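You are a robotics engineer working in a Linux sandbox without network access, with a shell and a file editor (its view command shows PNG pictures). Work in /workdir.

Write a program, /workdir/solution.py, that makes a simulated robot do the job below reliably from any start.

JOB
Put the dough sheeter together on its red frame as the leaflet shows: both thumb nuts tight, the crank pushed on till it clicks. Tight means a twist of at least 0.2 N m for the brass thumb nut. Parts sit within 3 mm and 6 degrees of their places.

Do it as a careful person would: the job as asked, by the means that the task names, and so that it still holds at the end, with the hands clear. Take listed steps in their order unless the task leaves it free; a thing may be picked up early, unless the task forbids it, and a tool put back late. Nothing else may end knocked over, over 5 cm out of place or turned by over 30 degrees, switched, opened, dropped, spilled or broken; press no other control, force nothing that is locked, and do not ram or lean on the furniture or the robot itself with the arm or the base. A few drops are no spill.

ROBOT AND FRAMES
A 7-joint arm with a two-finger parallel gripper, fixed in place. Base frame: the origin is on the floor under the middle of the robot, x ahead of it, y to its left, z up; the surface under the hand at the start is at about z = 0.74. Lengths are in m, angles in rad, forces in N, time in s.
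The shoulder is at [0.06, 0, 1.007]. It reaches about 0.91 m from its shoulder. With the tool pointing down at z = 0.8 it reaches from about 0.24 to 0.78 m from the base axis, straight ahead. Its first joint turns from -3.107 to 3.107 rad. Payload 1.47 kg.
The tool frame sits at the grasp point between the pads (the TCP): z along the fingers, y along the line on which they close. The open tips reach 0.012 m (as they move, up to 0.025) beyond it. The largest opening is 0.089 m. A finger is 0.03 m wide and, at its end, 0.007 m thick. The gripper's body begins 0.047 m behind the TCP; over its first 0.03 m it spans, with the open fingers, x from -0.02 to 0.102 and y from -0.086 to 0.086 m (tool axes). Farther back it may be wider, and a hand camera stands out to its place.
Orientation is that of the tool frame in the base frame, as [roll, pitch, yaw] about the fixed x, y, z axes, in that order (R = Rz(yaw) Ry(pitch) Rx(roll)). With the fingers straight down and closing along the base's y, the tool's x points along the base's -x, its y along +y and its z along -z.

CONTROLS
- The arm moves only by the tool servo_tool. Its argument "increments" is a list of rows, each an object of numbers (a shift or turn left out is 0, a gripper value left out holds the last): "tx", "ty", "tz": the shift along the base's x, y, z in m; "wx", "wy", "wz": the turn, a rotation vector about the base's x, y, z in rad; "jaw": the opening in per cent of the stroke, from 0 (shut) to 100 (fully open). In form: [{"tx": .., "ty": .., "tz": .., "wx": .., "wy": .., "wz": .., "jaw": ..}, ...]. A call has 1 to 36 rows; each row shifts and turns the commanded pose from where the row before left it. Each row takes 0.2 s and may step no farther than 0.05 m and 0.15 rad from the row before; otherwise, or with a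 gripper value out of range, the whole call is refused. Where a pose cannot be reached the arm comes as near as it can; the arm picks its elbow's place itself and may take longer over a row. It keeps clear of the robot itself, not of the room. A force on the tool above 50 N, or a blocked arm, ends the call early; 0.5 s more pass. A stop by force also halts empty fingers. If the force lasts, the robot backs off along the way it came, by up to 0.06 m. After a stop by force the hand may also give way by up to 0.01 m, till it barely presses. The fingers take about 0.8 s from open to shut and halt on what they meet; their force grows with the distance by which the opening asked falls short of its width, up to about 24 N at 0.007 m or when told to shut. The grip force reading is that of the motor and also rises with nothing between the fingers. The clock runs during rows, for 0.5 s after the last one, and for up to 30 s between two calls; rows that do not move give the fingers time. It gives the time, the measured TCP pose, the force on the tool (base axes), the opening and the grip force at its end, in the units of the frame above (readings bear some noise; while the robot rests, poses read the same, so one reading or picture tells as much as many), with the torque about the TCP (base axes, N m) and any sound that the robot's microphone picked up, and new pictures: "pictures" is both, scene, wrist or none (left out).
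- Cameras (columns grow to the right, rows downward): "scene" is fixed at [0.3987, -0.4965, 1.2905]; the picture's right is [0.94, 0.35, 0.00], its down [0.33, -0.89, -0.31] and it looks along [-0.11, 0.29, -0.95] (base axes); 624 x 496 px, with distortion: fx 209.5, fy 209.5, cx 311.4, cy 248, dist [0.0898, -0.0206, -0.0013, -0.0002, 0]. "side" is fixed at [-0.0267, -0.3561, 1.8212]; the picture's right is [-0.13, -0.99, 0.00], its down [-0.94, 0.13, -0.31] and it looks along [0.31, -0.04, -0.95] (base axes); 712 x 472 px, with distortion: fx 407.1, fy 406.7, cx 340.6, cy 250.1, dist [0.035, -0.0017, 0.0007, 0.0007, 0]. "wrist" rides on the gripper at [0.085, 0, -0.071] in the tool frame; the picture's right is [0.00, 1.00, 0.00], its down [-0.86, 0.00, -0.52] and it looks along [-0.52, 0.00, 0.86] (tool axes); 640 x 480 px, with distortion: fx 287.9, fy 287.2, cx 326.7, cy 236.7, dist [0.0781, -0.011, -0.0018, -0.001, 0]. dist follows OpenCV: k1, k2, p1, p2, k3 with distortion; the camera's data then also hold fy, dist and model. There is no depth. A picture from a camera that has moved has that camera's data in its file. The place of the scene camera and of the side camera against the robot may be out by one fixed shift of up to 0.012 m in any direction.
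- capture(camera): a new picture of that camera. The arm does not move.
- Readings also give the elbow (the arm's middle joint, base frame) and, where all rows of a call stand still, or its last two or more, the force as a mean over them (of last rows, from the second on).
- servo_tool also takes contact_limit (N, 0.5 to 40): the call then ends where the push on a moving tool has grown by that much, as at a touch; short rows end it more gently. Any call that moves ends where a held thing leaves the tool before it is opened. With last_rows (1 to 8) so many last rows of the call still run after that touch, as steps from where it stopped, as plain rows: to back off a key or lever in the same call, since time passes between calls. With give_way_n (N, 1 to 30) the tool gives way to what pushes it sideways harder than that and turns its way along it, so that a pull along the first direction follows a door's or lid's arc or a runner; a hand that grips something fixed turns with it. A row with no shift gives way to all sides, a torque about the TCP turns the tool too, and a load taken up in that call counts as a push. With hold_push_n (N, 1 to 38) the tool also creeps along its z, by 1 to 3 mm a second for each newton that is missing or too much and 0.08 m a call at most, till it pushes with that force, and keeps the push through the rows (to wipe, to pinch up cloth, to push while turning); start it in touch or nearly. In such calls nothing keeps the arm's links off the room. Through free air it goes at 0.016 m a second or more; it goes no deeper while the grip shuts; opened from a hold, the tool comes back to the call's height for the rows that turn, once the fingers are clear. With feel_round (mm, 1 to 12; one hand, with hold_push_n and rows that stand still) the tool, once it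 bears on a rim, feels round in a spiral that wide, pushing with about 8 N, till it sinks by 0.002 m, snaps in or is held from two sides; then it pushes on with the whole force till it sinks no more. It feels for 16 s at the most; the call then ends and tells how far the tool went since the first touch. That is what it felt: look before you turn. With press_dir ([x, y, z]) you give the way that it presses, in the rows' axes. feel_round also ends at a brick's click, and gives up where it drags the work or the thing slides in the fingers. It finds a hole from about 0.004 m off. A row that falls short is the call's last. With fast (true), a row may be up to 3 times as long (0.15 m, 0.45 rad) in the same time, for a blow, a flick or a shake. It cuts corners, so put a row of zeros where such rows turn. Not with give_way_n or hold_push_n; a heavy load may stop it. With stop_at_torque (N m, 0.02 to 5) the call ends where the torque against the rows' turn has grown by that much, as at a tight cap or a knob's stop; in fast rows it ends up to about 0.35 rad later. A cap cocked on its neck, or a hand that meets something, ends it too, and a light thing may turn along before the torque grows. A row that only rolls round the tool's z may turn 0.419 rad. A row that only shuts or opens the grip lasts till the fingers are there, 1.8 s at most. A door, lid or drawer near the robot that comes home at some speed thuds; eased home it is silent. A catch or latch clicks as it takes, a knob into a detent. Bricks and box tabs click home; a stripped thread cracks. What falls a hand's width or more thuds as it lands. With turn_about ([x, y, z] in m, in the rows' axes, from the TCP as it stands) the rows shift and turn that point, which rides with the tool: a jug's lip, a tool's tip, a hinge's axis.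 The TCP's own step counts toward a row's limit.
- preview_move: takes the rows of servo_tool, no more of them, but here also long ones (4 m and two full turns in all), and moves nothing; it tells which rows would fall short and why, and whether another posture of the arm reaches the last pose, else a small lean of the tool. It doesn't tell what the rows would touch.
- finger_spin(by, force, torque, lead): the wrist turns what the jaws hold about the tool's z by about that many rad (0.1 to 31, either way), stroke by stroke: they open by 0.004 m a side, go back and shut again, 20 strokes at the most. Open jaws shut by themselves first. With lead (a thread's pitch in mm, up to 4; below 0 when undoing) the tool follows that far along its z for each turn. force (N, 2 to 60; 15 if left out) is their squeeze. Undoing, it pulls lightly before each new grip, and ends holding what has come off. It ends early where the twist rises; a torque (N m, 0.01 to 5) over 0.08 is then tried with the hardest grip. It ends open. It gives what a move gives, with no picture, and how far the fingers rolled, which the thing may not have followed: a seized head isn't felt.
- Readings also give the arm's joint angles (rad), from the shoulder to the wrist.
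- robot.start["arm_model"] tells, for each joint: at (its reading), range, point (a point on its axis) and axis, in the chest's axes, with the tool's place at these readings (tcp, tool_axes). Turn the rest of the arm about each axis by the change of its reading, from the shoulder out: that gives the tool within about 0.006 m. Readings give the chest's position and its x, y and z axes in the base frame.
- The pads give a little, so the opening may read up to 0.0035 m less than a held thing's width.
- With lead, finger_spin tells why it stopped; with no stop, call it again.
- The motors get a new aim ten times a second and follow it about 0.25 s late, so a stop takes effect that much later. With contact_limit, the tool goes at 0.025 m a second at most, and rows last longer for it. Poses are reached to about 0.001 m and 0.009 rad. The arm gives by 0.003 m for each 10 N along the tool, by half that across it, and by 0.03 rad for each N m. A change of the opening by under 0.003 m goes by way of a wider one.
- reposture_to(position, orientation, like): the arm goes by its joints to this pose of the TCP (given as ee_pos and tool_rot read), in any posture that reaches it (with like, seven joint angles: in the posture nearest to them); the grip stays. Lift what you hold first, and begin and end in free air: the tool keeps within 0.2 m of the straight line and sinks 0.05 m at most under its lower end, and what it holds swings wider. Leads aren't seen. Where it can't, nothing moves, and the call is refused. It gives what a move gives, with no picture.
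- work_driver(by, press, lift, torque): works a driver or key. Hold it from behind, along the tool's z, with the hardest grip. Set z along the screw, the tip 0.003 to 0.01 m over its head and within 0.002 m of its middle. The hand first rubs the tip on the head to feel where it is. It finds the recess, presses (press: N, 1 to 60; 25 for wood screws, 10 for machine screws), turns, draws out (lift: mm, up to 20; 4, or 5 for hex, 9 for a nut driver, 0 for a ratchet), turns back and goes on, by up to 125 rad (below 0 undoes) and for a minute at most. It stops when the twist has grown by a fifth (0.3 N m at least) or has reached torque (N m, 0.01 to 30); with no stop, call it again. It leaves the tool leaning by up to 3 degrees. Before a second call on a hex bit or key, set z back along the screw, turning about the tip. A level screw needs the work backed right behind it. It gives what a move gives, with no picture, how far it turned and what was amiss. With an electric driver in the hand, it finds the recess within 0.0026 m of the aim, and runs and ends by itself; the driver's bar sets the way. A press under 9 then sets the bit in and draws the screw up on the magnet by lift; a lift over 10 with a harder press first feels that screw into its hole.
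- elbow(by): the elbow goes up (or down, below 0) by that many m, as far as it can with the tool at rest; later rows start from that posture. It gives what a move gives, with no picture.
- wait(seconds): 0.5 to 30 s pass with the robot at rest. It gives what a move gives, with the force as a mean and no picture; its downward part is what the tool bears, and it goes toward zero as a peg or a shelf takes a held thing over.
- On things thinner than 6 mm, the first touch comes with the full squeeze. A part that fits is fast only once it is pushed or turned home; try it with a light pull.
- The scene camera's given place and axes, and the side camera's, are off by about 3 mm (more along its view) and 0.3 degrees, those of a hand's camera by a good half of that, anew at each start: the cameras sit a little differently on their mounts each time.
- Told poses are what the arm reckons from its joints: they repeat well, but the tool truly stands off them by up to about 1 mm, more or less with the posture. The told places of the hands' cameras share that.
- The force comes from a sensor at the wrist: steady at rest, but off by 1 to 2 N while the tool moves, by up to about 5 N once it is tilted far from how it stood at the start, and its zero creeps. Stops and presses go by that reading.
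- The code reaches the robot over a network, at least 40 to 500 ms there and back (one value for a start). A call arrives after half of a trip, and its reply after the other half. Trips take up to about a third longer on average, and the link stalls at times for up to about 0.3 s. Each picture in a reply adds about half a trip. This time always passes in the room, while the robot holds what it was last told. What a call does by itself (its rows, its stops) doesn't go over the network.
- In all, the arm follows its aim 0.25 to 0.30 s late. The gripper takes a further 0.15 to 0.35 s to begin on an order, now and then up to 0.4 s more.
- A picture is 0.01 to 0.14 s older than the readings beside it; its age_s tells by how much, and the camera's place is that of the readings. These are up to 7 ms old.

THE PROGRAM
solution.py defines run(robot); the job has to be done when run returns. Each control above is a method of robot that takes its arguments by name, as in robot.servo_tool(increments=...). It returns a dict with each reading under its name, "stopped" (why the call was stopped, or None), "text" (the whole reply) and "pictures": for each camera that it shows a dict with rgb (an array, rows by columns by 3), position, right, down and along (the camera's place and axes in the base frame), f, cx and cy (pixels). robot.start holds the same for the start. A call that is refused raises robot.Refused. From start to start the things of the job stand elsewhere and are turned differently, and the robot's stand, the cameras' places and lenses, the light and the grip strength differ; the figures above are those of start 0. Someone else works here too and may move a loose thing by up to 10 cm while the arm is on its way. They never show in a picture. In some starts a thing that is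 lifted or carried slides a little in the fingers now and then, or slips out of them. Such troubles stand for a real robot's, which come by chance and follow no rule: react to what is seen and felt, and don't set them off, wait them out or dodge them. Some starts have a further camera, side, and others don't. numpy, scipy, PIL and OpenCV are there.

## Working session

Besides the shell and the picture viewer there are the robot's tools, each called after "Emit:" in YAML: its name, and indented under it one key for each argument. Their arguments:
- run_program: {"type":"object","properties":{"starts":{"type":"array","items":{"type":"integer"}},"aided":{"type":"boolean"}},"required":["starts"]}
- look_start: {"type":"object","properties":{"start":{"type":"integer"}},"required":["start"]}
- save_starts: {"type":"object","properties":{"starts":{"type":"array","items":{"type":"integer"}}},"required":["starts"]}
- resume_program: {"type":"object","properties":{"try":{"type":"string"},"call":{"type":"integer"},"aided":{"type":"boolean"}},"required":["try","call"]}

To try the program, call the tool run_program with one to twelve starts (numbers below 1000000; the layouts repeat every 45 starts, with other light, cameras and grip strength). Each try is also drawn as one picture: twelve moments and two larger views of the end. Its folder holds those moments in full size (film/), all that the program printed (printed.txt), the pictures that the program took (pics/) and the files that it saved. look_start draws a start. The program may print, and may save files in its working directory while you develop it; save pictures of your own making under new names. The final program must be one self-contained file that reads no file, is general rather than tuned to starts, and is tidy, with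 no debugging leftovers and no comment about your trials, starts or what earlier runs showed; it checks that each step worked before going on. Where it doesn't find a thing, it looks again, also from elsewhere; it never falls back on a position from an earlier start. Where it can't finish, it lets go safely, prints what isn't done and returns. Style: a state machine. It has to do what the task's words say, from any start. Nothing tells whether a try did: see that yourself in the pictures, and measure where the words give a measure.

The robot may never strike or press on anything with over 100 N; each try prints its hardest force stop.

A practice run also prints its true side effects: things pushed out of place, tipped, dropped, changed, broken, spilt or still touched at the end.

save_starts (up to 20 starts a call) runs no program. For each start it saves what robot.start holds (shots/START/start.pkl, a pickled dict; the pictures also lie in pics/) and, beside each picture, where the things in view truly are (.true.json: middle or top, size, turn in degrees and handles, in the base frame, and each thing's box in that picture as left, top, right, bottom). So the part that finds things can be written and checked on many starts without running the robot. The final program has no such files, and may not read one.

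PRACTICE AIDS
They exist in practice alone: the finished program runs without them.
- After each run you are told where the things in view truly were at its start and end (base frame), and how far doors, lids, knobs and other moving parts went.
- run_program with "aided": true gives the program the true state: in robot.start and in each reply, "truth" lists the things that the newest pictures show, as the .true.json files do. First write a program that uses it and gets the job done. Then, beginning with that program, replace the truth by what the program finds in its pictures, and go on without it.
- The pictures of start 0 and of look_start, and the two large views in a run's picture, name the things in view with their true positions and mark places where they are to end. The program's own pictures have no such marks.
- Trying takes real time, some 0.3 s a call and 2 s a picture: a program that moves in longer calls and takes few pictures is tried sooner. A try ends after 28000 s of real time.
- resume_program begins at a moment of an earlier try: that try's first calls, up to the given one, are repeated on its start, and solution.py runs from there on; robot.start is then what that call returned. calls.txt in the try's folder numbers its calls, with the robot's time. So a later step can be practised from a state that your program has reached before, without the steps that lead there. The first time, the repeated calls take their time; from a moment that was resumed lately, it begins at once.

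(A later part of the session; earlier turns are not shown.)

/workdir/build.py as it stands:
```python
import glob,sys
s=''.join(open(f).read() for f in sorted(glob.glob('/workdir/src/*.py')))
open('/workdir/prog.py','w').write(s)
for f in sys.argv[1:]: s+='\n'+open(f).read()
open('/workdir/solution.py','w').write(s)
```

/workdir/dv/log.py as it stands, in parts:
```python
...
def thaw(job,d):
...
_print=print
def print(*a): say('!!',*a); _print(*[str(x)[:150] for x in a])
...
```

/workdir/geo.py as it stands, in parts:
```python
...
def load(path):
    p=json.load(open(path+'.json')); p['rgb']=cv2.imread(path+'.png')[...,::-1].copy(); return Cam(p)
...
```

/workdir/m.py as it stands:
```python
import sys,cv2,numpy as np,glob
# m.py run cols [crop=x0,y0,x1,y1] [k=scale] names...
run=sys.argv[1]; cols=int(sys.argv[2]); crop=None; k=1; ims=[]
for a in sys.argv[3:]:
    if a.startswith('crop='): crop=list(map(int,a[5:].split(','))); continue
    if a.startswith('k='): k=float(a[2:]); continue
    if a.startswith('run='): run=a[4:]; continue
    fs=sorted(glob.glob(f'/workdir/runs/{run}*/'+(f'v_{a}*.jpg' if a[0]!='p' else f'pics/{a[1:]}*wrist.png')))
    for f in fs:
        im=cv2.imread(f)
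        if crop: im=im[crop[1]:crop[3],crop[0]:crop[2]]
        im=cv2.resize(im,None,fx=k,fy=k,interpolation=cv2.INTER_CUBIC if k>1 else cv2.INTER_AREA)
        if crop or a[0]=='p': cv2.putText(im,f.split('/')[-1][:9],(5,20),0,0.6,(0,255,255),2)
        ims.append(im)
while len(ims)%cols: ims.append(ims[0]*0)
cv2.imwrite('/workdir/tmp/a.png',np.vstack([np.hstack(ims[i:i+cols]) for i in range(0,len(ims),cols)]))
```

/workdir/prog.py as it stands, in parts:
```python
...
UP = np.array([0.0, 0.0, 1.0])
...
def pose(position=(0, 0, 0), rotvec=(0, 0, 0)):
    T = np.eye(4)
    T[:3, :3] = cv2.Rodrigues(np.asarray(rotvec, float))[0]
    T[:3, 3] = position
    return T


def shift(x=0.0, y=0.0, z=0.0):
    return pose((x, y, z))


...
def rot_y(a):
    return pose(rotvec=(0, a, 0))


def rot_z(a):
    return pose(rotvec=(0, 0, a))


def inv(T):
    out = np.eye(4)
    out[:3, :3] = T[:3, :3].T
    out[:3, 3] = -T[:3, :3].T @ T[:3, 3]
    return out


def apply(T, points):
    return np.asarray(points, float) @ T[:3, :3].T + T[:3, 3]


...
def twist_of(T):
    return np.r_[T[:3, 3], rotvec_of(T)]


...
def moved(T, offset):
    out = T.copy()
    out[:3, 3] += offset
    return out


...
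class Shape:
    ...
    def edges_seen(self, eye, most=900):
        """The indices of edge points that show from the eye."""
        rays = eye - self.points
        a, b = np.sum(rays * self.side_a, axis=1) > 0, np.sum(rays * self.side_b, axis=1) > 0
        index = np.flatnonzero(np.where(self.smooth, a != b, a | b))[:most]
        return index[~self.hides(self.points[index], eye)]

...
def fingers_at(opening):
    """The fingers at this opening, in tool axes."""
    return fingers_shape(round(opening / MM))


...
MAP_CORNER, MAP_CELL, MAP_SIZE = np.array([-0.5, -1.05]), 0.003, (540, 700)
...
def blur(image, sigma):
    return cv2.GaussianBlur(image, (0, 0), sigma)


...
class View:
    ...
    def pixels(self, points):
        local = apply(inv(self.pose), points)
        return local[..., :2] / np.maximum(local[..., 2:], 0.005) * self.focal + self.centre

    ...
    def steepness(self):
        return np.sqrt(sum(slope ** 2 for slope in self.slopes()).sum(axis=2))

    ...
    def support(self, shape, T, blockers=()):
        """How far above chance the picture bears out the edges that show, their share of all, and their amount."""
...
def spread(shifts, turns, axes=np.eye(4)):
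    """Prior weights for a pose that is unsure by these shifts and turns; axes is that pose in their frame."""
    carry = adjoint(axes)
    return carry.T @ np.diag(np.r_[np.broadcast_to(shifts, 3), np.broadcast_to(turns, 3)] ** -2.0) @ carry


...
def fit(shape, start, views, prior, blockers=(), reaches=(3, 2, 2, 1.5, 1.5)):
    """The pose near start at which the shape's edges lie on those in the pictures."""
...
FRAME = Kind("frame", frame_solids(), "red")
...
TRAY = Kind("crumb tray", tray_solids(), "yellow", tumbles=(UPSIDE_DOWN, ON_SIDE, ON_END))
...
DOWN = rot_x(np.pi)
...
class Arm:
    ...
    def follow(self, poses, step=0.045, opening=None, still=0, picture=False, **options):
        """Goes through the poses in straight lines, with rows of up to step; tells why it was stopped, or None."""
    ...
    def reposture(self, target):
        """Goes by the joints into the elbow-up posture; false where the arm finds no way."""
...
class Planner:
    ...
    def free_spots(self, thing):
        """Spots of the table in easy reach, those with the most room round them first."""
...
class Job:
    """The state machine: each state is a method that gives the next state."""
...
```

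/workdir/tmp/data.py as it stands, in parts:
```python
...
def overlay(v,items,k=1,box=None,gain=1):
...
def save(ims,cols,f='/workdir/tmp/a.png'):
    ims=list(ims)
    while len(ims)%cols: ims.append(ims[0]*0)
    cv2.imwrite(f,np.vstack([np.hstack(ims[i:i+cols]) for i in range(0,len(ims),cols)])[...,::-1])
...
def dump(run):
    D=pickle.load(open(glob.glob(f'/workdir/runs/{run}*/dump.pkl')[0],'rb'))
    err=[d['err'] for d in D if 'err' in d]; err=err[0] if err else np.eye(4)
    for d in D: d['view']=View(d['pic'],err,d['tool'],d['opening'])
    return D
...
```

```bash
cd /workdir; python3 lg.py 020 | cut -c1-700; grep -h -o "MB[0-9]*" runs/020*/log.txt | sort -u | tail -2
```

```text
##### 020_start0
 cam [-0.5 -0.64 0.05 1.15 -0.85 1.51] frame55 leafl50 tin28 topbr60 crumb57 blueb51 blueb49 thumb57 thumb52 short49 short42 longd16 rolle34 feedt66 feedt39 cran
  sides [1.56 1.61]
 plan 3.3 g1.3 p1.3/0 p0.8/0 crumb tray: L0.61 H0.49 H0.46 H0.49 lower[0.3,-0.5,5.0] felt[-2.5,-1.1,-0.5] felt[-2.4,-1.2,0.4] C0.59/0.64,4.1mm,38
 plan 1.5 g0.4 p0.0/0 p1.1/0 white block: L0.53 H0.38 H0.53 H0.42 lower[0.5,0.4,0.2] C0.4/0.42,4.5mm,12
 plan 1.9 g0.7 p0.0/0 p1.3/0 white block: L0.42 H0.46 #61heard: thud  !! white block, carry: stopped in row 22: the held thing left the tool == recover white block cpu106 MB468 == find white block cpu106 MB468
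 plan 17.9 g0.0 p0.5/20 p17.4/20 white block: L0.49 H0.63 == set_down white block cpu493 MB468 H0.6
 plan 16.0 g0.0 p0.9/30 p15.1/60 white block: L0.41 H0.52 == set_down white block cpu579 MB468 H0.52
 plan 8.9 g0.4 p1.6/40 p6.9/50 white block: L0.42 H0.52 H0.56 H0.56 lower[0.5,-0.1,1.6] C0.51/0.51,1.8mm,7
 plan 1.0 g0.0 p0.0/0 p1.0/12 long drive roller: L0.46 H0.52 H0.46 H0.48 lower[-0.2,-0.7,0.8] C0.5/0.5,0.9mm,50
 plan 0.7 g0.4 p0.1/10 p0.2/10 blue block: L0.56 H0.53 !! blue block, carry: stopped in row 7: the held thing left the tool == recover blue block cpu597 MB468 == find blue block cpu597 MB468
 plan 15.2 g0.3 p3.8/50 p11.1/40 blue block: L0.6 H0.64 == set_down blue block cpu619 MB468 H0.58
 plan 8.6 g0.7 p1.5/40 p6.4/50 blue block: L0.58 H0.55 H0.53 H0.52 lower[-0.2,0.4,-0.2] C0.46/0.46,0.7mm,37
 plan 1.8 g0.4 p1.2/10 p0.2/10 blue block: L0.56 H0.6 H0.63 H0.59 lower[-0.4,0.4,0.2] C0.49/0.49,0.7mm,8
 plan 0.1 g0.0 p0.0/0 p0.1/0 short roller: L0.38 H0.52 H0.52 H0.52 lower[0.4,0.2,0.1] C0.54/0.54,0.8mm,17
 plan 2.4 g1.3 p0.4/20 p0.7/20 white block: L0.54 H0.57 H0.57 H0.57 lower[0.1,0.1,-0.1] C0.5/0.51,0.8mm,7
 plan 2.4 g1.3 p0.4/20 p0.7/20 white block: L0.49 H0.47 H0.51 H0.47 lower[-0.1,-0.5,-0.4] C0.51/0.53,1.4mm,14
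 plan 0.8 g0.1 p0.8/0 p0.0/0 feed table: L0.29 H0.52 #211heard: thud  !! feed table, carry: stopped in row 12: the held thing left the tool == recover feed table cpu668 MB468 == find feed table cpu668 MB468
 plan 0.8 g0.1 p0.7/0 p0.0/0 feed table: L0.54 H0.56 H0.51 H0.62 lower[0.9,0.9,0.5] C0.57/0.56,2.1mm,26
 plan 1.0 g0.1 p1.0/0 p0.0/0 feed table: L0.54 H0.61 H0.58 H0.52 lower[0.3,-0.9,7.0] felt[-0.2,-4.3,4.2] felt[-1.2,-1.4,4.0] !! feed table, insert: it did not reach its seat == recover feed table cpu694 MB468 H0.51 H0.56 H0.57 lower[0.8,-0.3,0.7] C0.45/0.44,2.6mm,40
 plan 1.0 g0.1 p1.0/0 p0.0/0
 plan 2.0 g0.2 p1.6/10 p0.3/10 top bridge: L0.5 H0.57 H0.47 H0.45 lower[0.3,-0.2,0.4] C0.57/0.57,1.1mm,9
 plan 0.2 g0.0 p0.1/10 p0.1/10 thumb nut: L0.57 H0.35 H0.42 H0.37 lower[0.3,0.5,14.8] felt[-0.3,-0.0,5.5] felt[-0.3,-0.0,5.5] spun[-0.9,-0.4,2.2] spun[-1.2,-0.3,-0.4] spun[-2.2,-0.8,-2.2] C0.52/0.55,1.5mm,21
 plan 0.4 g0.0 p0.1/10 p0.3/10 thumb nut: L0.55 H0.41 H0.47 H0.48 lower[-0.5,-0.0,14.2] felt[0.6,0.4,5.8] felt[0.6,0.3,5.8] spun[-1.2,-0.4,4.0] spun[-1.1,-1.0,3.5] spun[-2.3,0.9,3.7] spun[-0.7,0.7,4.5] C0.46/0.47,0.8mm,5
 plan 5.2 g0.0 p3.6/50 p1.6/40 crank: L0.41 H0.31 H0.35 H0.38 lower[-0.7,0.4,11.8] #316heard: snap  felt[-1.0,1.5,-0.7] felt[-1.0,1.2,-0.4] lower[-1.0,1.3,-0.8] lower[-0.9,1.0,-0.9]
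 plan 5.2 g0.0 p3.6/50 p1.6/40 == finish crank cpu714 MB468 !! the sheeter is put together !! left: [(crank, 0)]
##### 020_start1
 cam [-0.97 -1.19 3.83 -2.72 3.82 -3.27] frame33 leafl53 tin25 topbr59 crumb55 blueb52 blueb36 thumb66 thumb51 short49 short45 longd3 rolle31 feedt56 feedt45 cra
  sides [1.58 1.55]
 plan 4.8 g1.3 p2.4/0 p1.2/0 crumb tray: L0.62 H0.28 == set_down crumb tray cpu92 MB498 H0.34
 plan 4.2 g1.3 p1.8/0 p1.2/0 crumb tray: L-0.17 !! crumb tray, approach: it is not where it was == recover crumb tray cpu94 MB498 == find crumb tray cpu94 MB498
 plan 3.9 g1.3 p1.5/0 p1.2/0 crumb tray: L0.59 H0.2 H0.22 !! crumb tray, align: stopped in row 20: the force on the tool changed by as much as was asked; the commanded pose now lies on the rows line, as far along as th == recover crumb tray cpu105 MB498 H0.34 == set_down crumb tray cpu106 MB498 H0.32
 !! crumb tray, choose: the hand finds no way to take it == recover crumb tray cpu177 MB498
 !! crumb tray, choose: the hand finds no way to take it == recover crumb tray cpu251 MB498
 !! crumb tray, choose: the hand finds no way to take it == recover crumb tray cpu322 MB498
 !! crumb tray, choose: the hand finds no way to take it !! left: [(crumb tray, 1), (white block, 2)]
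##### 020_start3
 cam [-0.38 0.67 -1.14 -4.88 3.69 2.85] frame49 leafl49 tin23 topbr63 crumb59 blueb52 blueb48 thumb70 thumb61 short51 short41 longd16 rolle31 feedt52 feedt40 cra
  sides [inf 4.09]
 plan 2.6 g1.3 p0.7/0 p0.7/0 crumb tray: L0.49 H0.39 H0.48 H0.45 lower[-0.2,-0.2,0.6] C0.64/0.65,1.8mm,11
 plan 2.2 g0.7 p0.2/0 p1.4/0 white block: L0.55 H0.56 H0.56 H0.61 lower[0.8,-0.1,-0.2] C0.49/0.48,1.4mm,6
 plan 3.5 g1.3 p0.6/10 p1.6/10 white block: L0.53 H0.51 H0.56 H0.55 lower[0.5,0.0,0.8] C0.55/0.55,0.7mm,9
 plan 0.8 g0.0 p0.1/0 p0.7/12 long drive roller: L0.51 H0.51 H0.51 H0.48 lower[0.4,-0.0,0.1] C0.49/0.49,4.1mm,37
 plan 0.7 g0.4 p0.1/10 p0.2/10 blue block: L0.59 H0.57 H0.49 H0.49 lower[0.2,-0.2,0.7] C0.48/0.48,1.1mm,22
 plan 1.2 g0.7 p0.3/10 p0.2/10 blue block: L0.58 H0.57 H0.46 H0.45 lower[0.6,-0.5,0.2] C0.39/0.4,1.4mm,15
 plan 0.1 g0.0 p0.1/0 p0.0/0 short roller: L0.38 H0.44 H0.53 H0.49 lower[-0.9,0.5,0.3] C0.55/0.56,1.0mm,17
 plan 2.4 g1.3 p0.4/20 p0.8/20 white block: L0.51 H0.57 H0.46 H0.46 lower[-0.1,0.6,-0.4] C0.57/0.57,0.5mm,17
 plan 2.4 g1.3 p0.4/20 p0.8/20 white block: L0.47 H0.5 H0.48 H0.46 lower[-0.3,1.5,0.8] C0.53/0.53,0.4mm,4
 plan 0.8 g0.1 p0.7/0 p0.1/0 feed table: L0.58 H0.51 H0.46 H0.48 lower[1.8,-0.7,6.4] felt[5.1,0.6,4.2] felt[4.3,0.6,3.6] C0.55/0.54,1.7mm,22
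 plan 0.9 g0.1 p0.7/0 p0.1/0 feed table: L0.33 H0.58 H0.41 H0.41 lower[0.9,0.4,7.0] felt[0.7,4.2,1.6] felt[0.8,4.2,1.6] C0.55/0.55,2.2mm,18
 plan 0.9 g0.1 p0.7/0 p0.1/0
 plan 0.2 g0.0 p0.2/0 p0.0/0 top bridge: L0.51 H0.54 H0.52 H0.37 lower[-0.1,-0.4,0.8] C0.57/0.57,0.9mm,3
 plan 0.0 g0.0 p0.0/0 p0.0/0 thumb nut: L0.55 H0.5 H0.58 H0.58 lower[0.4,-0.1,15.0] felt[-0.8,-0.2,5.9] felt[-0.8,-0.2,5.9] spun[-0.7,-0.0,2.8] spun[-1.2,-0.3,-0.5] spun[-1.4,-0.2,-2.9] C0.48/0.47,0.7mm,17
 plan 0.2 g0.0 p0.1/10 p0.1/10 thumb nut: L0.38 thumb nut: L0.58 H0.45 H0.44 H0.44 lower[0.4,0.3,6.0] spun[-1.3,-0.6,3.8] spun[-1.1,-0.7,2.4] spun[-0.9,-0.4,0.3] spun[-1.4,-0.1,-1.7] C0.43/0.44,0.6mm,8
 plan 7.1 g0.0 p0.2/10 p6.9/10 crank: L0.47 H0.4 == set_down crank cpu220 MB491 H0.41
 plan 6.8 g0.0 p2.7/40 p4.1/50 crank: L0.58 H0.6 H0.5 H0.37 #244heard: snap  lower[-0.3,-1.1,-0.6]
 plan 6.8 g0.0 p2.7/40 p4.1/50 == finish crank cpu222 MB491 !! the sheeter is put together !! left: [(crank, 0)]
##### 020_start4
 cam [0.77 -0.19 -1.07 -3.11 1.51 -0.75] frame55 leafl47 tin31 topbr62 crumb60 blueb49 blueb47 thumb70 thumb67 short53 short38 longd19 rolle33 feedt59 feedt48 cr
  sides [inf inf]
 plan 3.3 g1.3 p1.4/0 p0.7/0 crumb tray: L0.52 H0.44 !! crumb tray, carry: stopped in row 10: the held thing left the tool == recover crumb tray cpu87 MB494 == find crumb tray cpu87 MB494
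 plan 6.4 g1.3 p0.9/10 p4.3/10 crumb tray: L0.48 H0.25 == set_down crumb tray cpu105 MB494 H0.35
 plan 3.6 g1.3 p1.7/0 p0.7/0 crumb tray: L0.51 H0.39 H0.5 H0.38 lower[0.4,-0.4,0.5] C0.61/0.62,0.9mm,18
 plan 1.7 g0.4 p0.0/0 p1.3/0 white block: L0.54 H0.46 H0.47 H0.5 lower[0.6,0.3,0.9] C0.39/0.42,2.9mm,4
 plan 2.8 g1.3 p0.4/20 p1.1/20 white block: L0.51 H0.57 H0.54 H0.54 lower[-0.0,-0.0,0.3] C0.45/0.45,1.3mm,14
 plan 1.3 g0.0 p0.6/0 p0.7/12 long drive roller: L0.43 H0.49 H0.19 H0.44 lower[0.5,-0.3,0.5] C0.42/0.44,0.9mm,27
 plan 0.8 g0.4 p0.1/10 p0.3/10 blue block: L0.59 H0.42 H0.48 H0.45 lower[0.1,-0.2,0.4] C0.49/0.48,1.0mm,15
 plan 1.2 g0.4 p0.5/10 p0.4/10 blue block: L0.56 H0.49 H0.51 H0.52 lower[0.3,-0.5,-0.9] C0.44/0.45,0.8mm,20
 plan 0.1 g0.0 p0.1/0 p0.0/0 short roller: L0.36 H0.46 H0.46 H0.47 lower[-0.2,0.4,0.9] C0.5/0.5,0.5mm,14
 plan 2.4 g1.3 p0.4/20 p0.8/20 white block: L0.51 H0.52 H0.35 H0.38 lower[0.4,0.2,-0.4] C0.6/0.59,0.7mm,7
 plan 2.5 g1.3 p0.4/20 p0.8/20 white block: L0.54 H0.47 H0.4 H0.54 lower[0.6,0.6,-0.1] C0.56/0.56,0.6mm,7
 plan 0.9 g0.1 p0.7/0 p0.2/0 feed table: L0.53 H0.49 H0.49 H0.54 lower[-0.4,-0.1,-0.5] C0.54/0.56,2.9mm,24
 plan 1.0 g0.1 p0.8/0 p0.2/0 feed table: L0.6 H0.52 H0.54 H0.58 lower[1.5,-0.3,6.1] felt[1.2,0.3,4.8] felt[-1.4,-0.8,4.9] !! feed table, insert: it did not reach its seat == recover feed table cpu211 MB504 H0.65 H0.52 H0.64 lower[0.4,0.3,6.3] felt[4.1,1.8,3.3] felt[2.1,4.9,3.6] !! feed table, insert: it did not reach its seat == recover feed table cpu214 MB504 H0.55 !! feed table, carry: there is no place for it as it is held == recover feed table cpu215 MB504 H0.61 !! feed table, carry: there is no place for it as it is held == recover feed table cpu216 MB504 H0.6 !! feed table, carry: there is no place for it as it is held ==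 recover feed table cpu216 MB504 H0.61 !! feed table, carry: ther
MB97
MB98
```

```bash
cd /workdir && for s in 0 3 4; do echo "-- $s"; grep -A9 "== align feed" runs/020_start$s/log.txt | grep -E "held|frame|miss" | cut -c1-70| sed 's/  */ /g' | tail -12; done; grep -A8 "== insert feed" runs/020_start4/log.txt | cut -c1-330 | sed 's/q357 \[[^]]*\] el [0-9.]*//; s/  */ /g; s/.press_dir.: \[[^]]*\]//' | tail -18; ls runs/020_start4/ | grep align | tail -3
```

```text
-- 0
 held 0.58 [0.22 0.05 0.22 6.34 0.77 0.07] [0.58 0.51 0.51 0.38 0.28
 frame 0.48 209.21 [ 0.09 -0.15 -0.04 0. -0.14 0.05]
 miss [ 0.81 -0.25 157.14 -1.43 -1.37 1.06]
 held 0.52 [ 0.06 -0.17 0.05 1.02 0.11 -2.56] [0.52 0.45 0.45 0.4
 frame 0.34 124.77 [-0.3 -0.16 -0.09 0.08 -0.04 0.12]
 miss [ 0.42 0.11 9.86 1.4 -4.38 -0.5 ]
 held 0.56 [ 0.03 -0.21 0.05 3.2 0.38 2.45] [0.56 0.5 0.49 0.4
 frame 0.47 210.3 [ 0.1 0.13 0.02 -0.01 -0.13 0.17]
 miss [ -0.42 -0.14 157.16 -2.98 -3.09 0.1 ]
 held 0.57 [ 0.02 -0.09 0.01 -1.4 -0.03 -1.76] [0.57 0.48 0.48 0.5
 frame 0.34 110.33 [ 0.13 -0.26 0.01 -0.03 0.03 -0.07]
 miss [-0.66 0.1 10.35 0.15 5.12 2.51]
-- 3
 held 0.46 [-0.46 0.25 -0.42 -5.52 1. 4.13] [0.46 0.42 0.42 0.3
 frame 0.48 167.22 [-0.08 -0.14 0.01 0.01 0.01 0.19]
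 miss [ 1.5 1.13 156.65 0.85 -3.8 -7.78]
 held 0.48 [-0.49 0.54 0.05 5.58 16.26 4.9 ] [0.46 0.39 0.39 0.4
 frame 0.52 147.36 [ 0.02 0.16 -0.13 -0.04 -0.05 -0.22]
 miss [ 0.48 1.04 13.88 19.08 9.85 -10.67]
 held 0.41 [ 0.12 -0.6 0.67 9.29 18.13 4.08] [0.34 0.34 0.38 0.3
 frame 0.47 220.87 [-0.18 0.16 0.07 -0.13 -0.01 -0.14]
 miss [ 0.74 -1.41 156.09 -19.72 -6.24 -6.13]
 held 0.41 [ 0.31 -0.49 -0.65 -1.01 -33.31 -4.23] [0.33 0.29 0.
 frame 0.32 137.62 [-0.04 -0.09 0.08 0.06 0.06 -0.06]
 miss [ 0.72 1.39 11.09 35.71 1.94 5.61]
-- 4
 held 0.54 [-0.89 0.19 1.45 -1.91 2.33 4.41] [0.46 0.43 0.54 0.4
 frame 0.49 171.17 [-0.19 -0.29 0.09 0.05 -0.01 0.43]
 miss [ 0. -0.42 154.52 7.11 -1.96 -3.37]
 held 0.58 [-0.08 -0.21 3.27 -3.2 22.06 1.54] [0.39 0.31 0.51 0.5
 frame 0.4 160.76 [-0.21 0.09 -0.06 -0.06 -0.07 -0. ]
 miss [ 0.23 0.51 8.65 20.24 -1.93 3.96]
 held 0.52 [ 0.22 0.08 3.17 -10.79 20.6 -3.12] [0.31 0.21 0.
 frame 0.48 177.79 [-0.24 0.11 -0.04 -0.05 -0.01 0.3 ]
 miss [ 0.05 1.84 152.29 17.46 -8.08 -2.17]
 held 0.64 [-0.37 -0.09 -0.34 -9.96 -0.09 2.79] [0.64 0.57 0.57 0.5
 frame 0.37 177.1 [ 0.12 -0.1 0.08 -0.12 -0.09 -0.33]
 miss [-0.48 1.04 10.59 7.41 -7.11 -2.62]
 #182 t607.1 servo15 {'contact_limit': 6, 'give_way_n': 3} [661.9 31.4 856.3] F [0.2 0.1 0.4] M [-0.15 -0.03 0. ] w3.2 stopped in row 11: TOUCH
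 lower [ 1.54 -0.34 6.08 -2.73 -5.21 4.07]
 #183 t624.4 servo4 {, 'hold_push_n': 8, 'feel_round': 3} [660.7 31.1 855.6] F [0.6 2. 5.6] M [-0.07 -0.11 0.01] w3.2 the tool went since the first touch: [-0.0015, -0.0007, -0.0006]
 felt [ 1.2 0.27 4.78 2.33 -14.33 -2.73]
 #184 t625.8 servo4 {, 'hold_push_n': 1} [658.5 30.3 855.5] F [0.6 2. 0.1] M [ 0.06 -0.17 -0.12] w3.2 
 felt [ -1.36 -0.81 4.92 2.32 -10.33 1.18]
!! feed table, insert: it did not reach its seat
== recover feed table cpu211 MB504
--
== insert feed table cpu214 MB504
 #191 t643.8 servo15 {'contact_limit': 6, 'give_way_n': 3} [662.2 32.2 858.7] F [-0.4 0.4 0.7] M [-0.04 -0.1 0.02] w3.2 stopped in row 11: TOUCH
 lower [ 0.41 0.29 6.32 -1.7 4.8 -3.12]
 #192 t661.1 servo4 {, 'hold_push_n': 8, 'feel_round': 3} [665.3 33. 856.1] F [-1.3 -1.4 7.2] M [-0.12 0.06 0.04] w2.9 the tool went since the first touch: [0.0021, 0.001, -0.0026]
 felt [ 4.1 1.81 3.28 -3.66 -2.17 -16.81]
 #193 t662.5 servo4 {, 'hold_push_n': 1} [663.7 34.8 856.3] F [-0.1 0.5 -1.7] M [-0.1 -0.08 0.02] w3.2 
 felt [ 2.12 4.88 3.63 3.34 0.83 -25.94]
!! feed table, insert: it did not reach its seat
== recover feed table cpu214 MB504
v_167_align.jpg
v_180_align.jpg
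v_189_align.jpg
```

```bash
cd /workdir && cat > tmp/hy.py <<'E'
import re,sys,glob,numpy as np
for f in sorted(glob.glob(f'/workdir/runs/{sys.argv[1]}*/log.txt')):
    L=open(f).read().split('\n'); out=[]
    for i,l in enumerate(L):
        if l.startswith('== carry') and 'grasp' in ''.join(L[i-6:i]) and 'held' in L[i+1]:
            x=[float(v) for v in re.findall(r'-?\d+\.?\d*',L[i+1])]; out.append(x[1:4])
    out=np.array(out); print(f.split('/')[-2],'x',out[:,0].round(1).tolist(),'\n  y',out[:,1].round(1).tolist())
E
python3 tmp/hy.py 020; cat > dv/track.py <<'E'
def survey(self):
    arm=self.arm; rng=np.random.default_rng(0)
    arm.reposture(shift(0.55,0,1.0)@DOWN)
    for base in (shift(0.55,0.05,0.97)@rot_z(1.3)@DOWN, shift(0.45,-0.3,0.97)@rot_z(-1.0)@rot_y(0.3)@DOWN):
        arm.follow([moved(base,0.05*UP),base],still=1)
        for mode in (0,1,0,1,0,1):
            T=base@pose(rng.normal(size=3)*0.001,rng.normal(size=3)*0.005)
            at=lambda h: moved(T,h*UP)
            e=lambda h: twist_of(inv(at(h))@arm.tool)*1000
            if mode==0:
                arm.follow([at(0.005)],step=0.005,still=1); a=e(0.005)
                arm.follow([at(0.002),at(0)],step=[0.005,0.001],contact_limit=6)
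            else:
                arm.follow([at(0.012),at(0.004)],step=[0.005,0.002],still=1); a=e(0.004)
                arm.follow([at(0.012),at(0.004),at(0)],step=[0.005,0.002,0.001],contact_limit=6)
            _print(mode,a.round(1),e(0).round(1),file=OUT,flush=True)
            arm.follow([moved(base,0.03*UP),moved(base,0.005*UP)],step=0.005)
    raise SystemExit
OUT=open('out.txt','w')
Job.survey=survey
E
sed -i 's/raise SystemExit/raise KeyError/' dv/track.py; python3 build.py dv/log.py dv/track.py
```

```text
020_start0 x [0.1, 0.1, 0.6, -0.3, 0.0, 0.0, 0.2, 0.1, 0.1, 0.0, -0.2, -0.1, -0.3, -0.2, -0.1, -0.0, -0.2, -0.3, -0.2, -0.2, -2.9] 
  y [-0.3, -0.9, -0.7, 0.1, -0.7, -1.0, -0.1, -0.8, -0.7, 0.2, -0.9, 0.4, -0.6, -0.4, 0.4, -0.1, -0.3, -0.3, -0.8, -0.7, -1.0]
020_start1 x [4.8, 0.4] 
  y [-0.6, 0.5]
020_start3 x [-0.2, -0.2, 0.0, -0.2, -0.1, -0.5, -0.2, 0.1, 0.1, -0.0, -0.5, 0.3, 0.1, -0.0, -0.2, -0.3] 
  y [-0.3, -0.7, -0.2, 0.9, -0.6, -0.4, 1.1, 0.2, 0.2, 0.8, 1.2, -0.6, -0.6, -0.8, -0.4, 0.1]
020_start4 x [0.1, 0.4, 0.0, -0.1, -0.0, -0.2, -0.4, -0.3, -0.2, -0.2, 0.1, -0.9, -0.0] 
  y [0.6, 0.6, 0.6, -0.4, -0.4, -0.4, -0.5, -0.5, 0.5, 0.6, 0.5, 0.6, 0.5]
```

Emit:
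run_program:
  starts: [4]

```text
start 4: the program ran to its end; ended at 96 s after 39 calls; force stops 0; side effects: none; picture: runs/021_start4/film.png
truly, at the start (base frame, m): 
truly, at the end (base frame, m): 
n advance
    return state()
  File "solution.py", line 1944, in survey
    raise KeyError
KeyError

left: [('crumb tray', 1), ('white block', 2)]
```

```bash
cd /workdir && cat runs/021*/out.txt
```

```text
0 [ 0.2 -0.6 -0.3 -4.1  0.7  3.2] [ 0.4  0.8 -0.5  5.1 -2.3  3.2]
1 [-0.4  0.5 -0.4  4.7  0.1 -4.2] [ 0.6 -0.2  0.3 -4.3  3.1  4.8]
0 [ 0.3  0.4 -0.4  0.1 -1.3 -2.4] [-0.1 -0.3  0.   2.1 -1.3  6.6]
1 [-0.3  0.4 -0.4 -8.4 -0.7  3.3] [-0.4  0.2  0.4  6.8  3.4  3.2]
0 [-0.3  0.3 -0.3 -4.   0.3  3.9] [-0.1 -0.4  0.2 -4.   0.3 -5.1]
1 [ 0.3  0.2 -0.6  2.9  0.9 -5.8] [-0.4 -0.2  0.4  0.9 -6.1  3.2]
0 [ 0.3  0.3 -0.4  7.2  2.3 -0.9] [-0.6 -0.2  0.2 -1.2 -2.7  1. ]
1 [-0.5  0.5 -0.5 -0.8  2.7  0.8] [ 0.5 -0.8  0.  -0.8  2.7  0.8]
0 [ 0.  -0.2  0.1 -2.   0.  -1.4] [ 0.2 -0.3 -0.2 -2.   0.  -1.4]
1 [-0.6 -0.1 -0.3  1.2 -1.1  0.5] [ 0.5  0.  -0.1  1.2 -1.1  0.5]
0 [-0.9  0.4 -0.6  0.9 -3.6 -2.5] [ 0.8 -0.5  0.  -3.7  5.4 -0.6]
1 [-0.1 -0.3  0.3  5.1 -6.3  5.1] [ 0.1 -0.4 -0.1 -0.6  1.8 -3.4]
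```

```bash
cd /workdir && python3 build.py dv/log.py; cat >> tmp/data.py <<'E'
def job_at(run,call):
    import os; cwd=os.getcwd(); os.chdir('/workdir/tmp')
    import solution as S; os.chdir(cwd)
    class R: start=pickle.load(open('/workdir/shots/2/start.pkl','rb')); Refused=KeyError
    job=S.Job(R); S.thaw(job,pickle.load(open(glob.glob(f'/workdir/runs/{run}*/st_{call}.pkl')[0],'rb'))); return S,job
def mapim(S,job,spots=()):
    sc=job.scene; im=np.dstack([sc.top*80+sc.bare*80]*3).astype(np.uint8)
    for t in sc.things:
        for p in apply(t.pose,t.shape.probes): cv2.circle(im,((p[:2]-MAP_CORNER)/MAP_CELL).astype(int).tolist(),1,(255,255,0) if t is job.part else (255,0,0),-1)
    for p in spots: cv2.circle(im,((p[:2]-MAP_CORNER)/MAP_CELL).astype(int).tolist(),4,(0,255,0),-1)
    cv2.circle(im,((-MAP_CORNER)/MAP_CELL).astype(int).tolist(),6,(0,0,255),-1)
    return im[::-1]
E
ls runs/020_start4/st_* runs/020_start1/st_* | tr '\n' ' ' | sed 's#runs/020_start##g'; cat > tmp/t27.py <<'E'
from data import *
ims=[]
for run,call in (('020_start4',190),('020_start1',sys.argv[1])):
    S,job=job_at(run,call)
    sp=job.planner.free_spots(job.part); print(np.array(sp),job.part.shape.radius); ims.append(mapim(S,job,sp))
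save(ims,2)
E
python3 lg.py 020_start1 24-70 | cut -c1-150 | grep -v "^ #"
```

```text
1/st_23.pkl 1/st_34.pkl 1/st_46.pkl 1/st_55.pkl 4/st_103.pkl 4/st_107.pkl 4/st_116.pkl 4/st_120.pkl 4/st_129.pkl 4/st_133.pkl 4/st_142.pkl 4/st_146.pkl 4/st_155.pkl 4/st_159.pkl 4/st_168.pkl 4/st_172.pkl 4/st_181.pkl 4/st_19.pkl 4/st_190.pkl 4/st_31.pkl 4/st_42.pkl 4/st_51.pkl 4/st_55.pkl 4/st_64.pkl 4/st_68.pkl 4/st_77.pkl 4/st_81.pkl 4/st_90.pkl 4/st_94.pkl ##### 020_start1
 look 0.62 [0.56 2.99 -0. -0.11 -0.03 -4.72]
 plan 4.8 grasp 1.3 pick 2.4 tilt 0 open 51 place 1.2 tilt 0
== grasp crumb tray cpu88 MB498
== carry crumb tray cpu88 MB498
 held 0.28 [4.84 -0.58 -7.85 -0.97 13.5 3.38] [0.2 0.16 0.28 0.15 0.18 0.14 0. 0.09 0.23]
== set_down crumb tray cpu92 MB498
 held 0.34 [-5.92 -0.75 8.93 1.98 39.34 -3.65] [0.08 0.11 0.34 0.11 0.16]
== release crumb tray cpu93 MB498
== choose crumb tray cpu93 MB498
 plan 4.2 grasp 1.3 pick 1.8 tilt 0 open 51 place 1.2 tilt 0
== approach crumb tray cpu93 MB498
 look -0.17 [-4.22 -7.12 -0. 0.02 -0.04 -101.86]
!! crumb tray, approach: it is not where it was
 plan 4.2 grasp 1.3 pick 1.8 tilt 0 open 51 place 1.2 tilt 0
== recover crumb tray cpu94 MB498
== find crumb tray cpu94 MB498
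== choose crumb tray cpu96 MB498
 plan 3.9 grasp 1.3 pick 1.5 tilt 0 open 51 place 1.2 tilt 0
== approach crumb tray cpu97 MB498
 look 0.59 [-1.15 0.06 -0.04 -0.19 -0.05 -7.29]
 plan 3.8 grasp 1.3 pick 1.4 tilt 0 open 51 place 1.2 tilt 0
== grasp crumb tray cpu98 MB498
== carry crumb tray cpu98 MB498
 held 0.2 [0.36 0.49 0.36 -1.46 -0.12 -2.85] [0.2 0.13 0.19 0.13 0.17 0.1 0.06 0.03 0.06]
== align crumb tray cpu102 MB498
 held 0.22 [-0.44 0.09 9.66 -0.24 925.34 0.25] [0.15 0.08 0.14 0.15 0.12 0.06 -0.2 -0.16 0.22]
 frame 0.08 333.74 [0.07 0.04 -0.01 -0.06 0.04 -0.07]
 miss [14.55 -1.72 129.36 -10.43 -923.4 1.66]
!! crumb tray, align: stopped in row 20: the force on the tool changed by as much as was asked; the commanded pose now lies on the rows line, as far a
== recover crumb tray cpu105 MB498
== carry crumb tray cpu105 MB498
 held 0.34 [0.13 0.11 0.13 -0.02 -0.3 0.26] [0.34 0.09 0.09 0.18 0.08]
== set_down crumb tray cpu106 MB498
 held 0.32 [-0.25 0.2 -0.25 -0.14 -0.4 0.6 ] [0.32 0.24 -0.08 0.12 0.13]
== release crumb tray cpu106 MB498
== choose crumb tray cpu106 MB498
!! crumb tray, choose: the hand finds no way to take it
== recover crumb tray cpu177 MB498
== choose crumb tray cpu177 MB498
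!! crumb tray, choose: the hand finds no way to take it
== recover crumb tray cpu251 MB498
== choose crumb tray cpu251 MB498
!! crumb tray, choose: the hand finds no way to take it
== recover crumb tray cpu322 MB498
== choose crumb tray cpu322 MB498
!! crumb tray, choose: the hand finds no way to take it
!! left: [(crumb tray, 1), (white block, 2)]
```

```bash
cd /workdir && (cd tmp; OMP_NUM_THREADS=1 python3 t27.py 55; cp a.png b.png); ls runs/020_start1/v_* | tail -14 | xargs -n1 basename | tr '\n' ' '; python3 m.py 020_start1 3 k=0.7 025 029 030 04 05
```

```text
[[0.67 0.61 0.75]
 [0.85 0.46 0.75]
 [0.74 0.55 0.75]
 [0.81 0.37 0.75]] 0.08130561173744405
[[ 0.51  0.16  0.75]
 [ 0.58  0.52  0.75]
 [ 0.51 -0.64  0.75]
 [ 0.49 -0.47  0.75]] 0.05863004775710147
v_020_survey.jpg v_023_survey.jpg v_025_approach.jpg v_029_carry.jpg v_030_set_down.jpg v_036_approach.jpg v_040_find.jpg v_043_find.jpg v_046_find.jpg v_049_approach.jpg v_053_carry.jpg v_054_align.jpg v_058_carry.jpg v_059_set_down.jpg 
```

View /workdir/tmp/a.png

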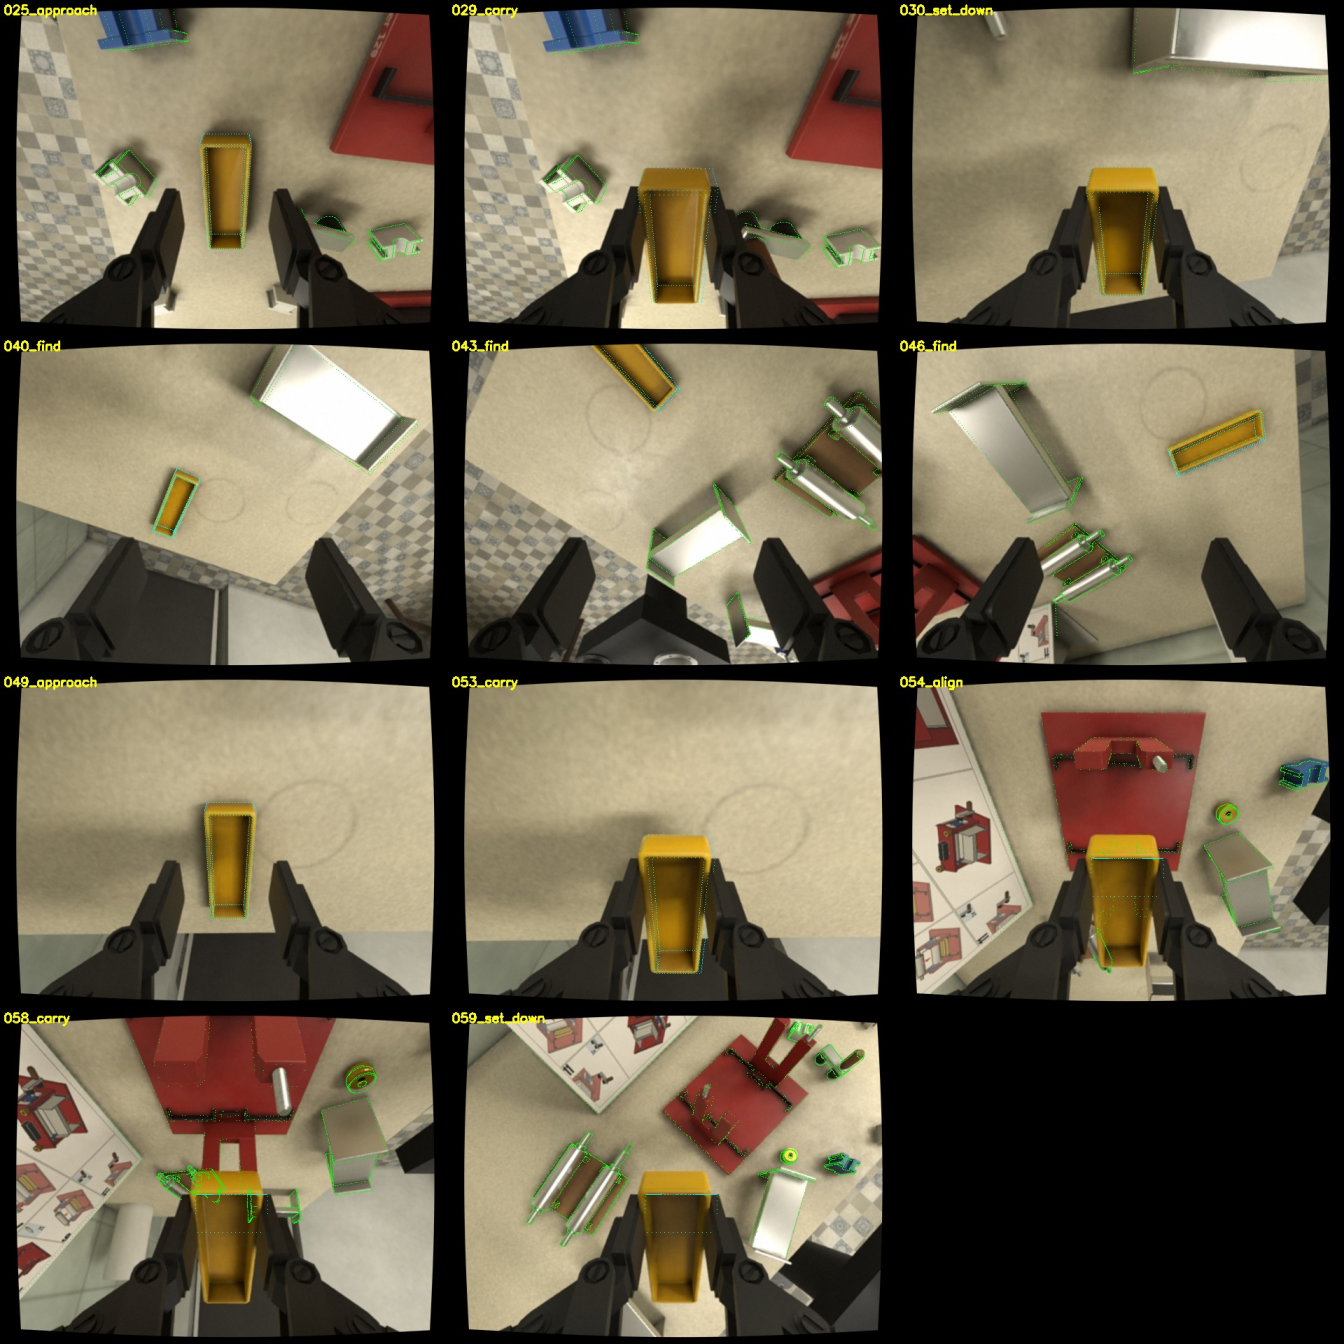

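View /workdir/tmp/b.png

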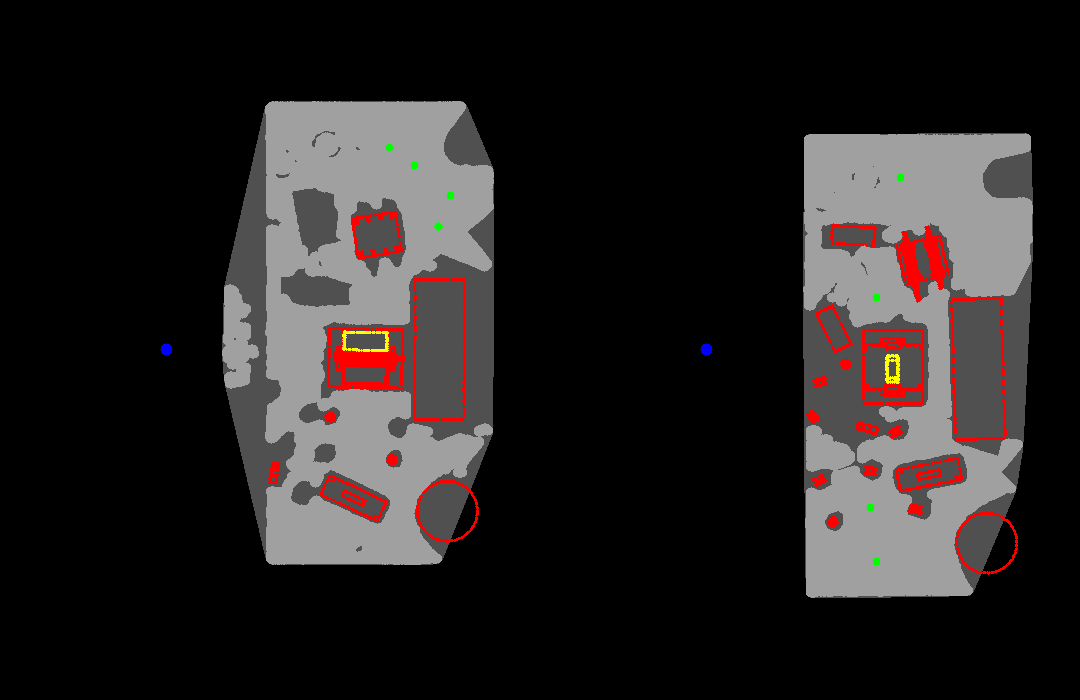

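```bash
cd /workdir && cat > tmp/t28.py <<'E'
from data import *
ims=[]
for run,call in (('020_start1',53),('020_start1',29),('020_start3',None)):
    D=dump(run); d=[d for d in D if d['call']==call or call is None and d.get('state')=='carry'][0]; v=d['view']
    T=d['tool']@inv(d['grasp'][0]); T=fit(TRAY.shape,T,[v],spread((0.001,0.001,0.0002),0.004)); print(np.array(v.support(TRAY.shape,T)))
    ims.append(overlay(v,[(TRAY.shape,T)],4,(255,210,395,440),1.2))
    g=v.steepness[60:200,100:540]; print('steep',np.percentile(g,[10,50]),'noise',np.median(np.abs(v.image-blur(v.image,1.5))[60:200,100:540]))
save(ims,3)
E
cd tmp; OMP_NUM_THREADS=1 python3 t28.py
```

```text
[  0.12   0.9  311.87]
steep [0.76 1.72] noise 0.5702133
[  0.23   0.86 294.78]
steep [0.75 1.74] noise 0.5735588
[  0.42   0.91 305.  ]
steep [0.86 1.93] noise 0.72888184
```

View /workdir/tmp/a.png

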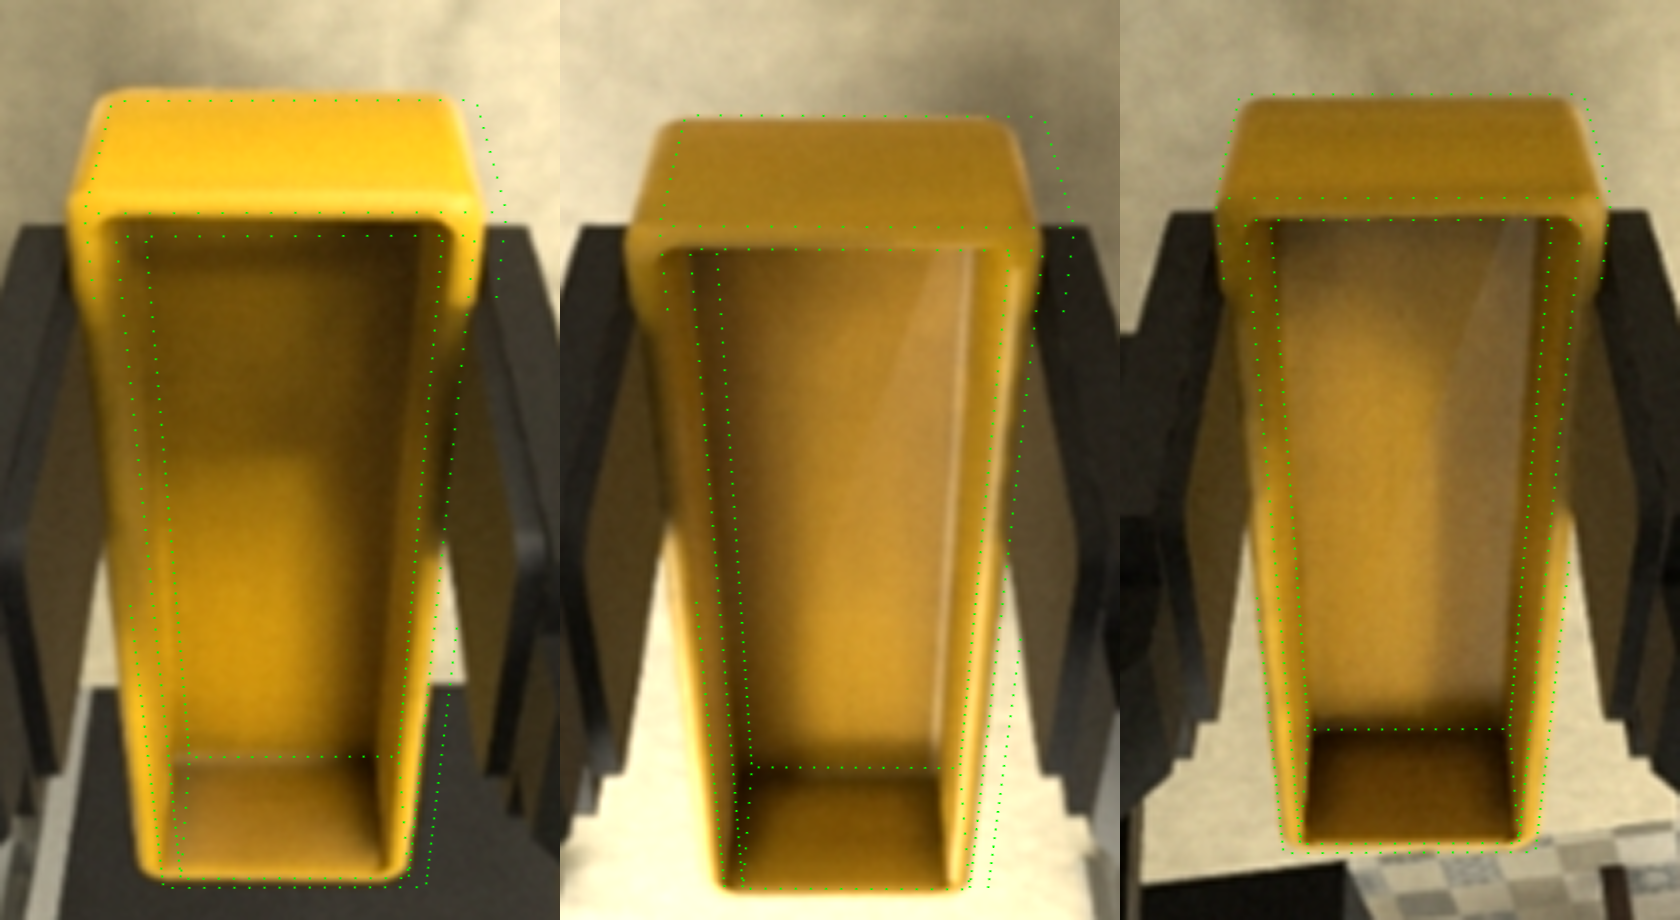

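```bash
cd /workdir && cat > tmp/t29.py <<'E'
from data import *
D=dump('020_start1'); S=[d for d in D if d['call']<=23]; print([d['call'] for d in S])
F=S[-1]['things'][0][1]
ims=[]
for d in S[-3:]:
    v=d['view']; print(np.array(v.support(FRAME.shape,F)))
    im=overlay(v,[(FRAME.shape,F)],1.0 and 1,None,1.5)
    H=fingers_at(d['opening']); idx=H.edges_seen(apply(inv(v.tool),v.eye))
    for p in v.pixels(apply(v.tool,H.points[idx])): cv2.circle(im,(int(p[0]+.5),int(p[1]+.5)),0,(0,255,255),-1)
    ims.append(cv2.resize(im[20:440,70:590],None,fx=1.5,fy=1.5))
save(ims[:2],2)
E
cd tmp; OMP_NUM_THREADS=1 python3 t29.py
```

```text
[3, 4, 5, 6, 7, 8, 9, 10, 11, 12, 13, 17, 20, 23]
[  0.27   0.98 429.5 ]
[  0.53   1.   416.38]
[  0.19   0.98 434.15]
```

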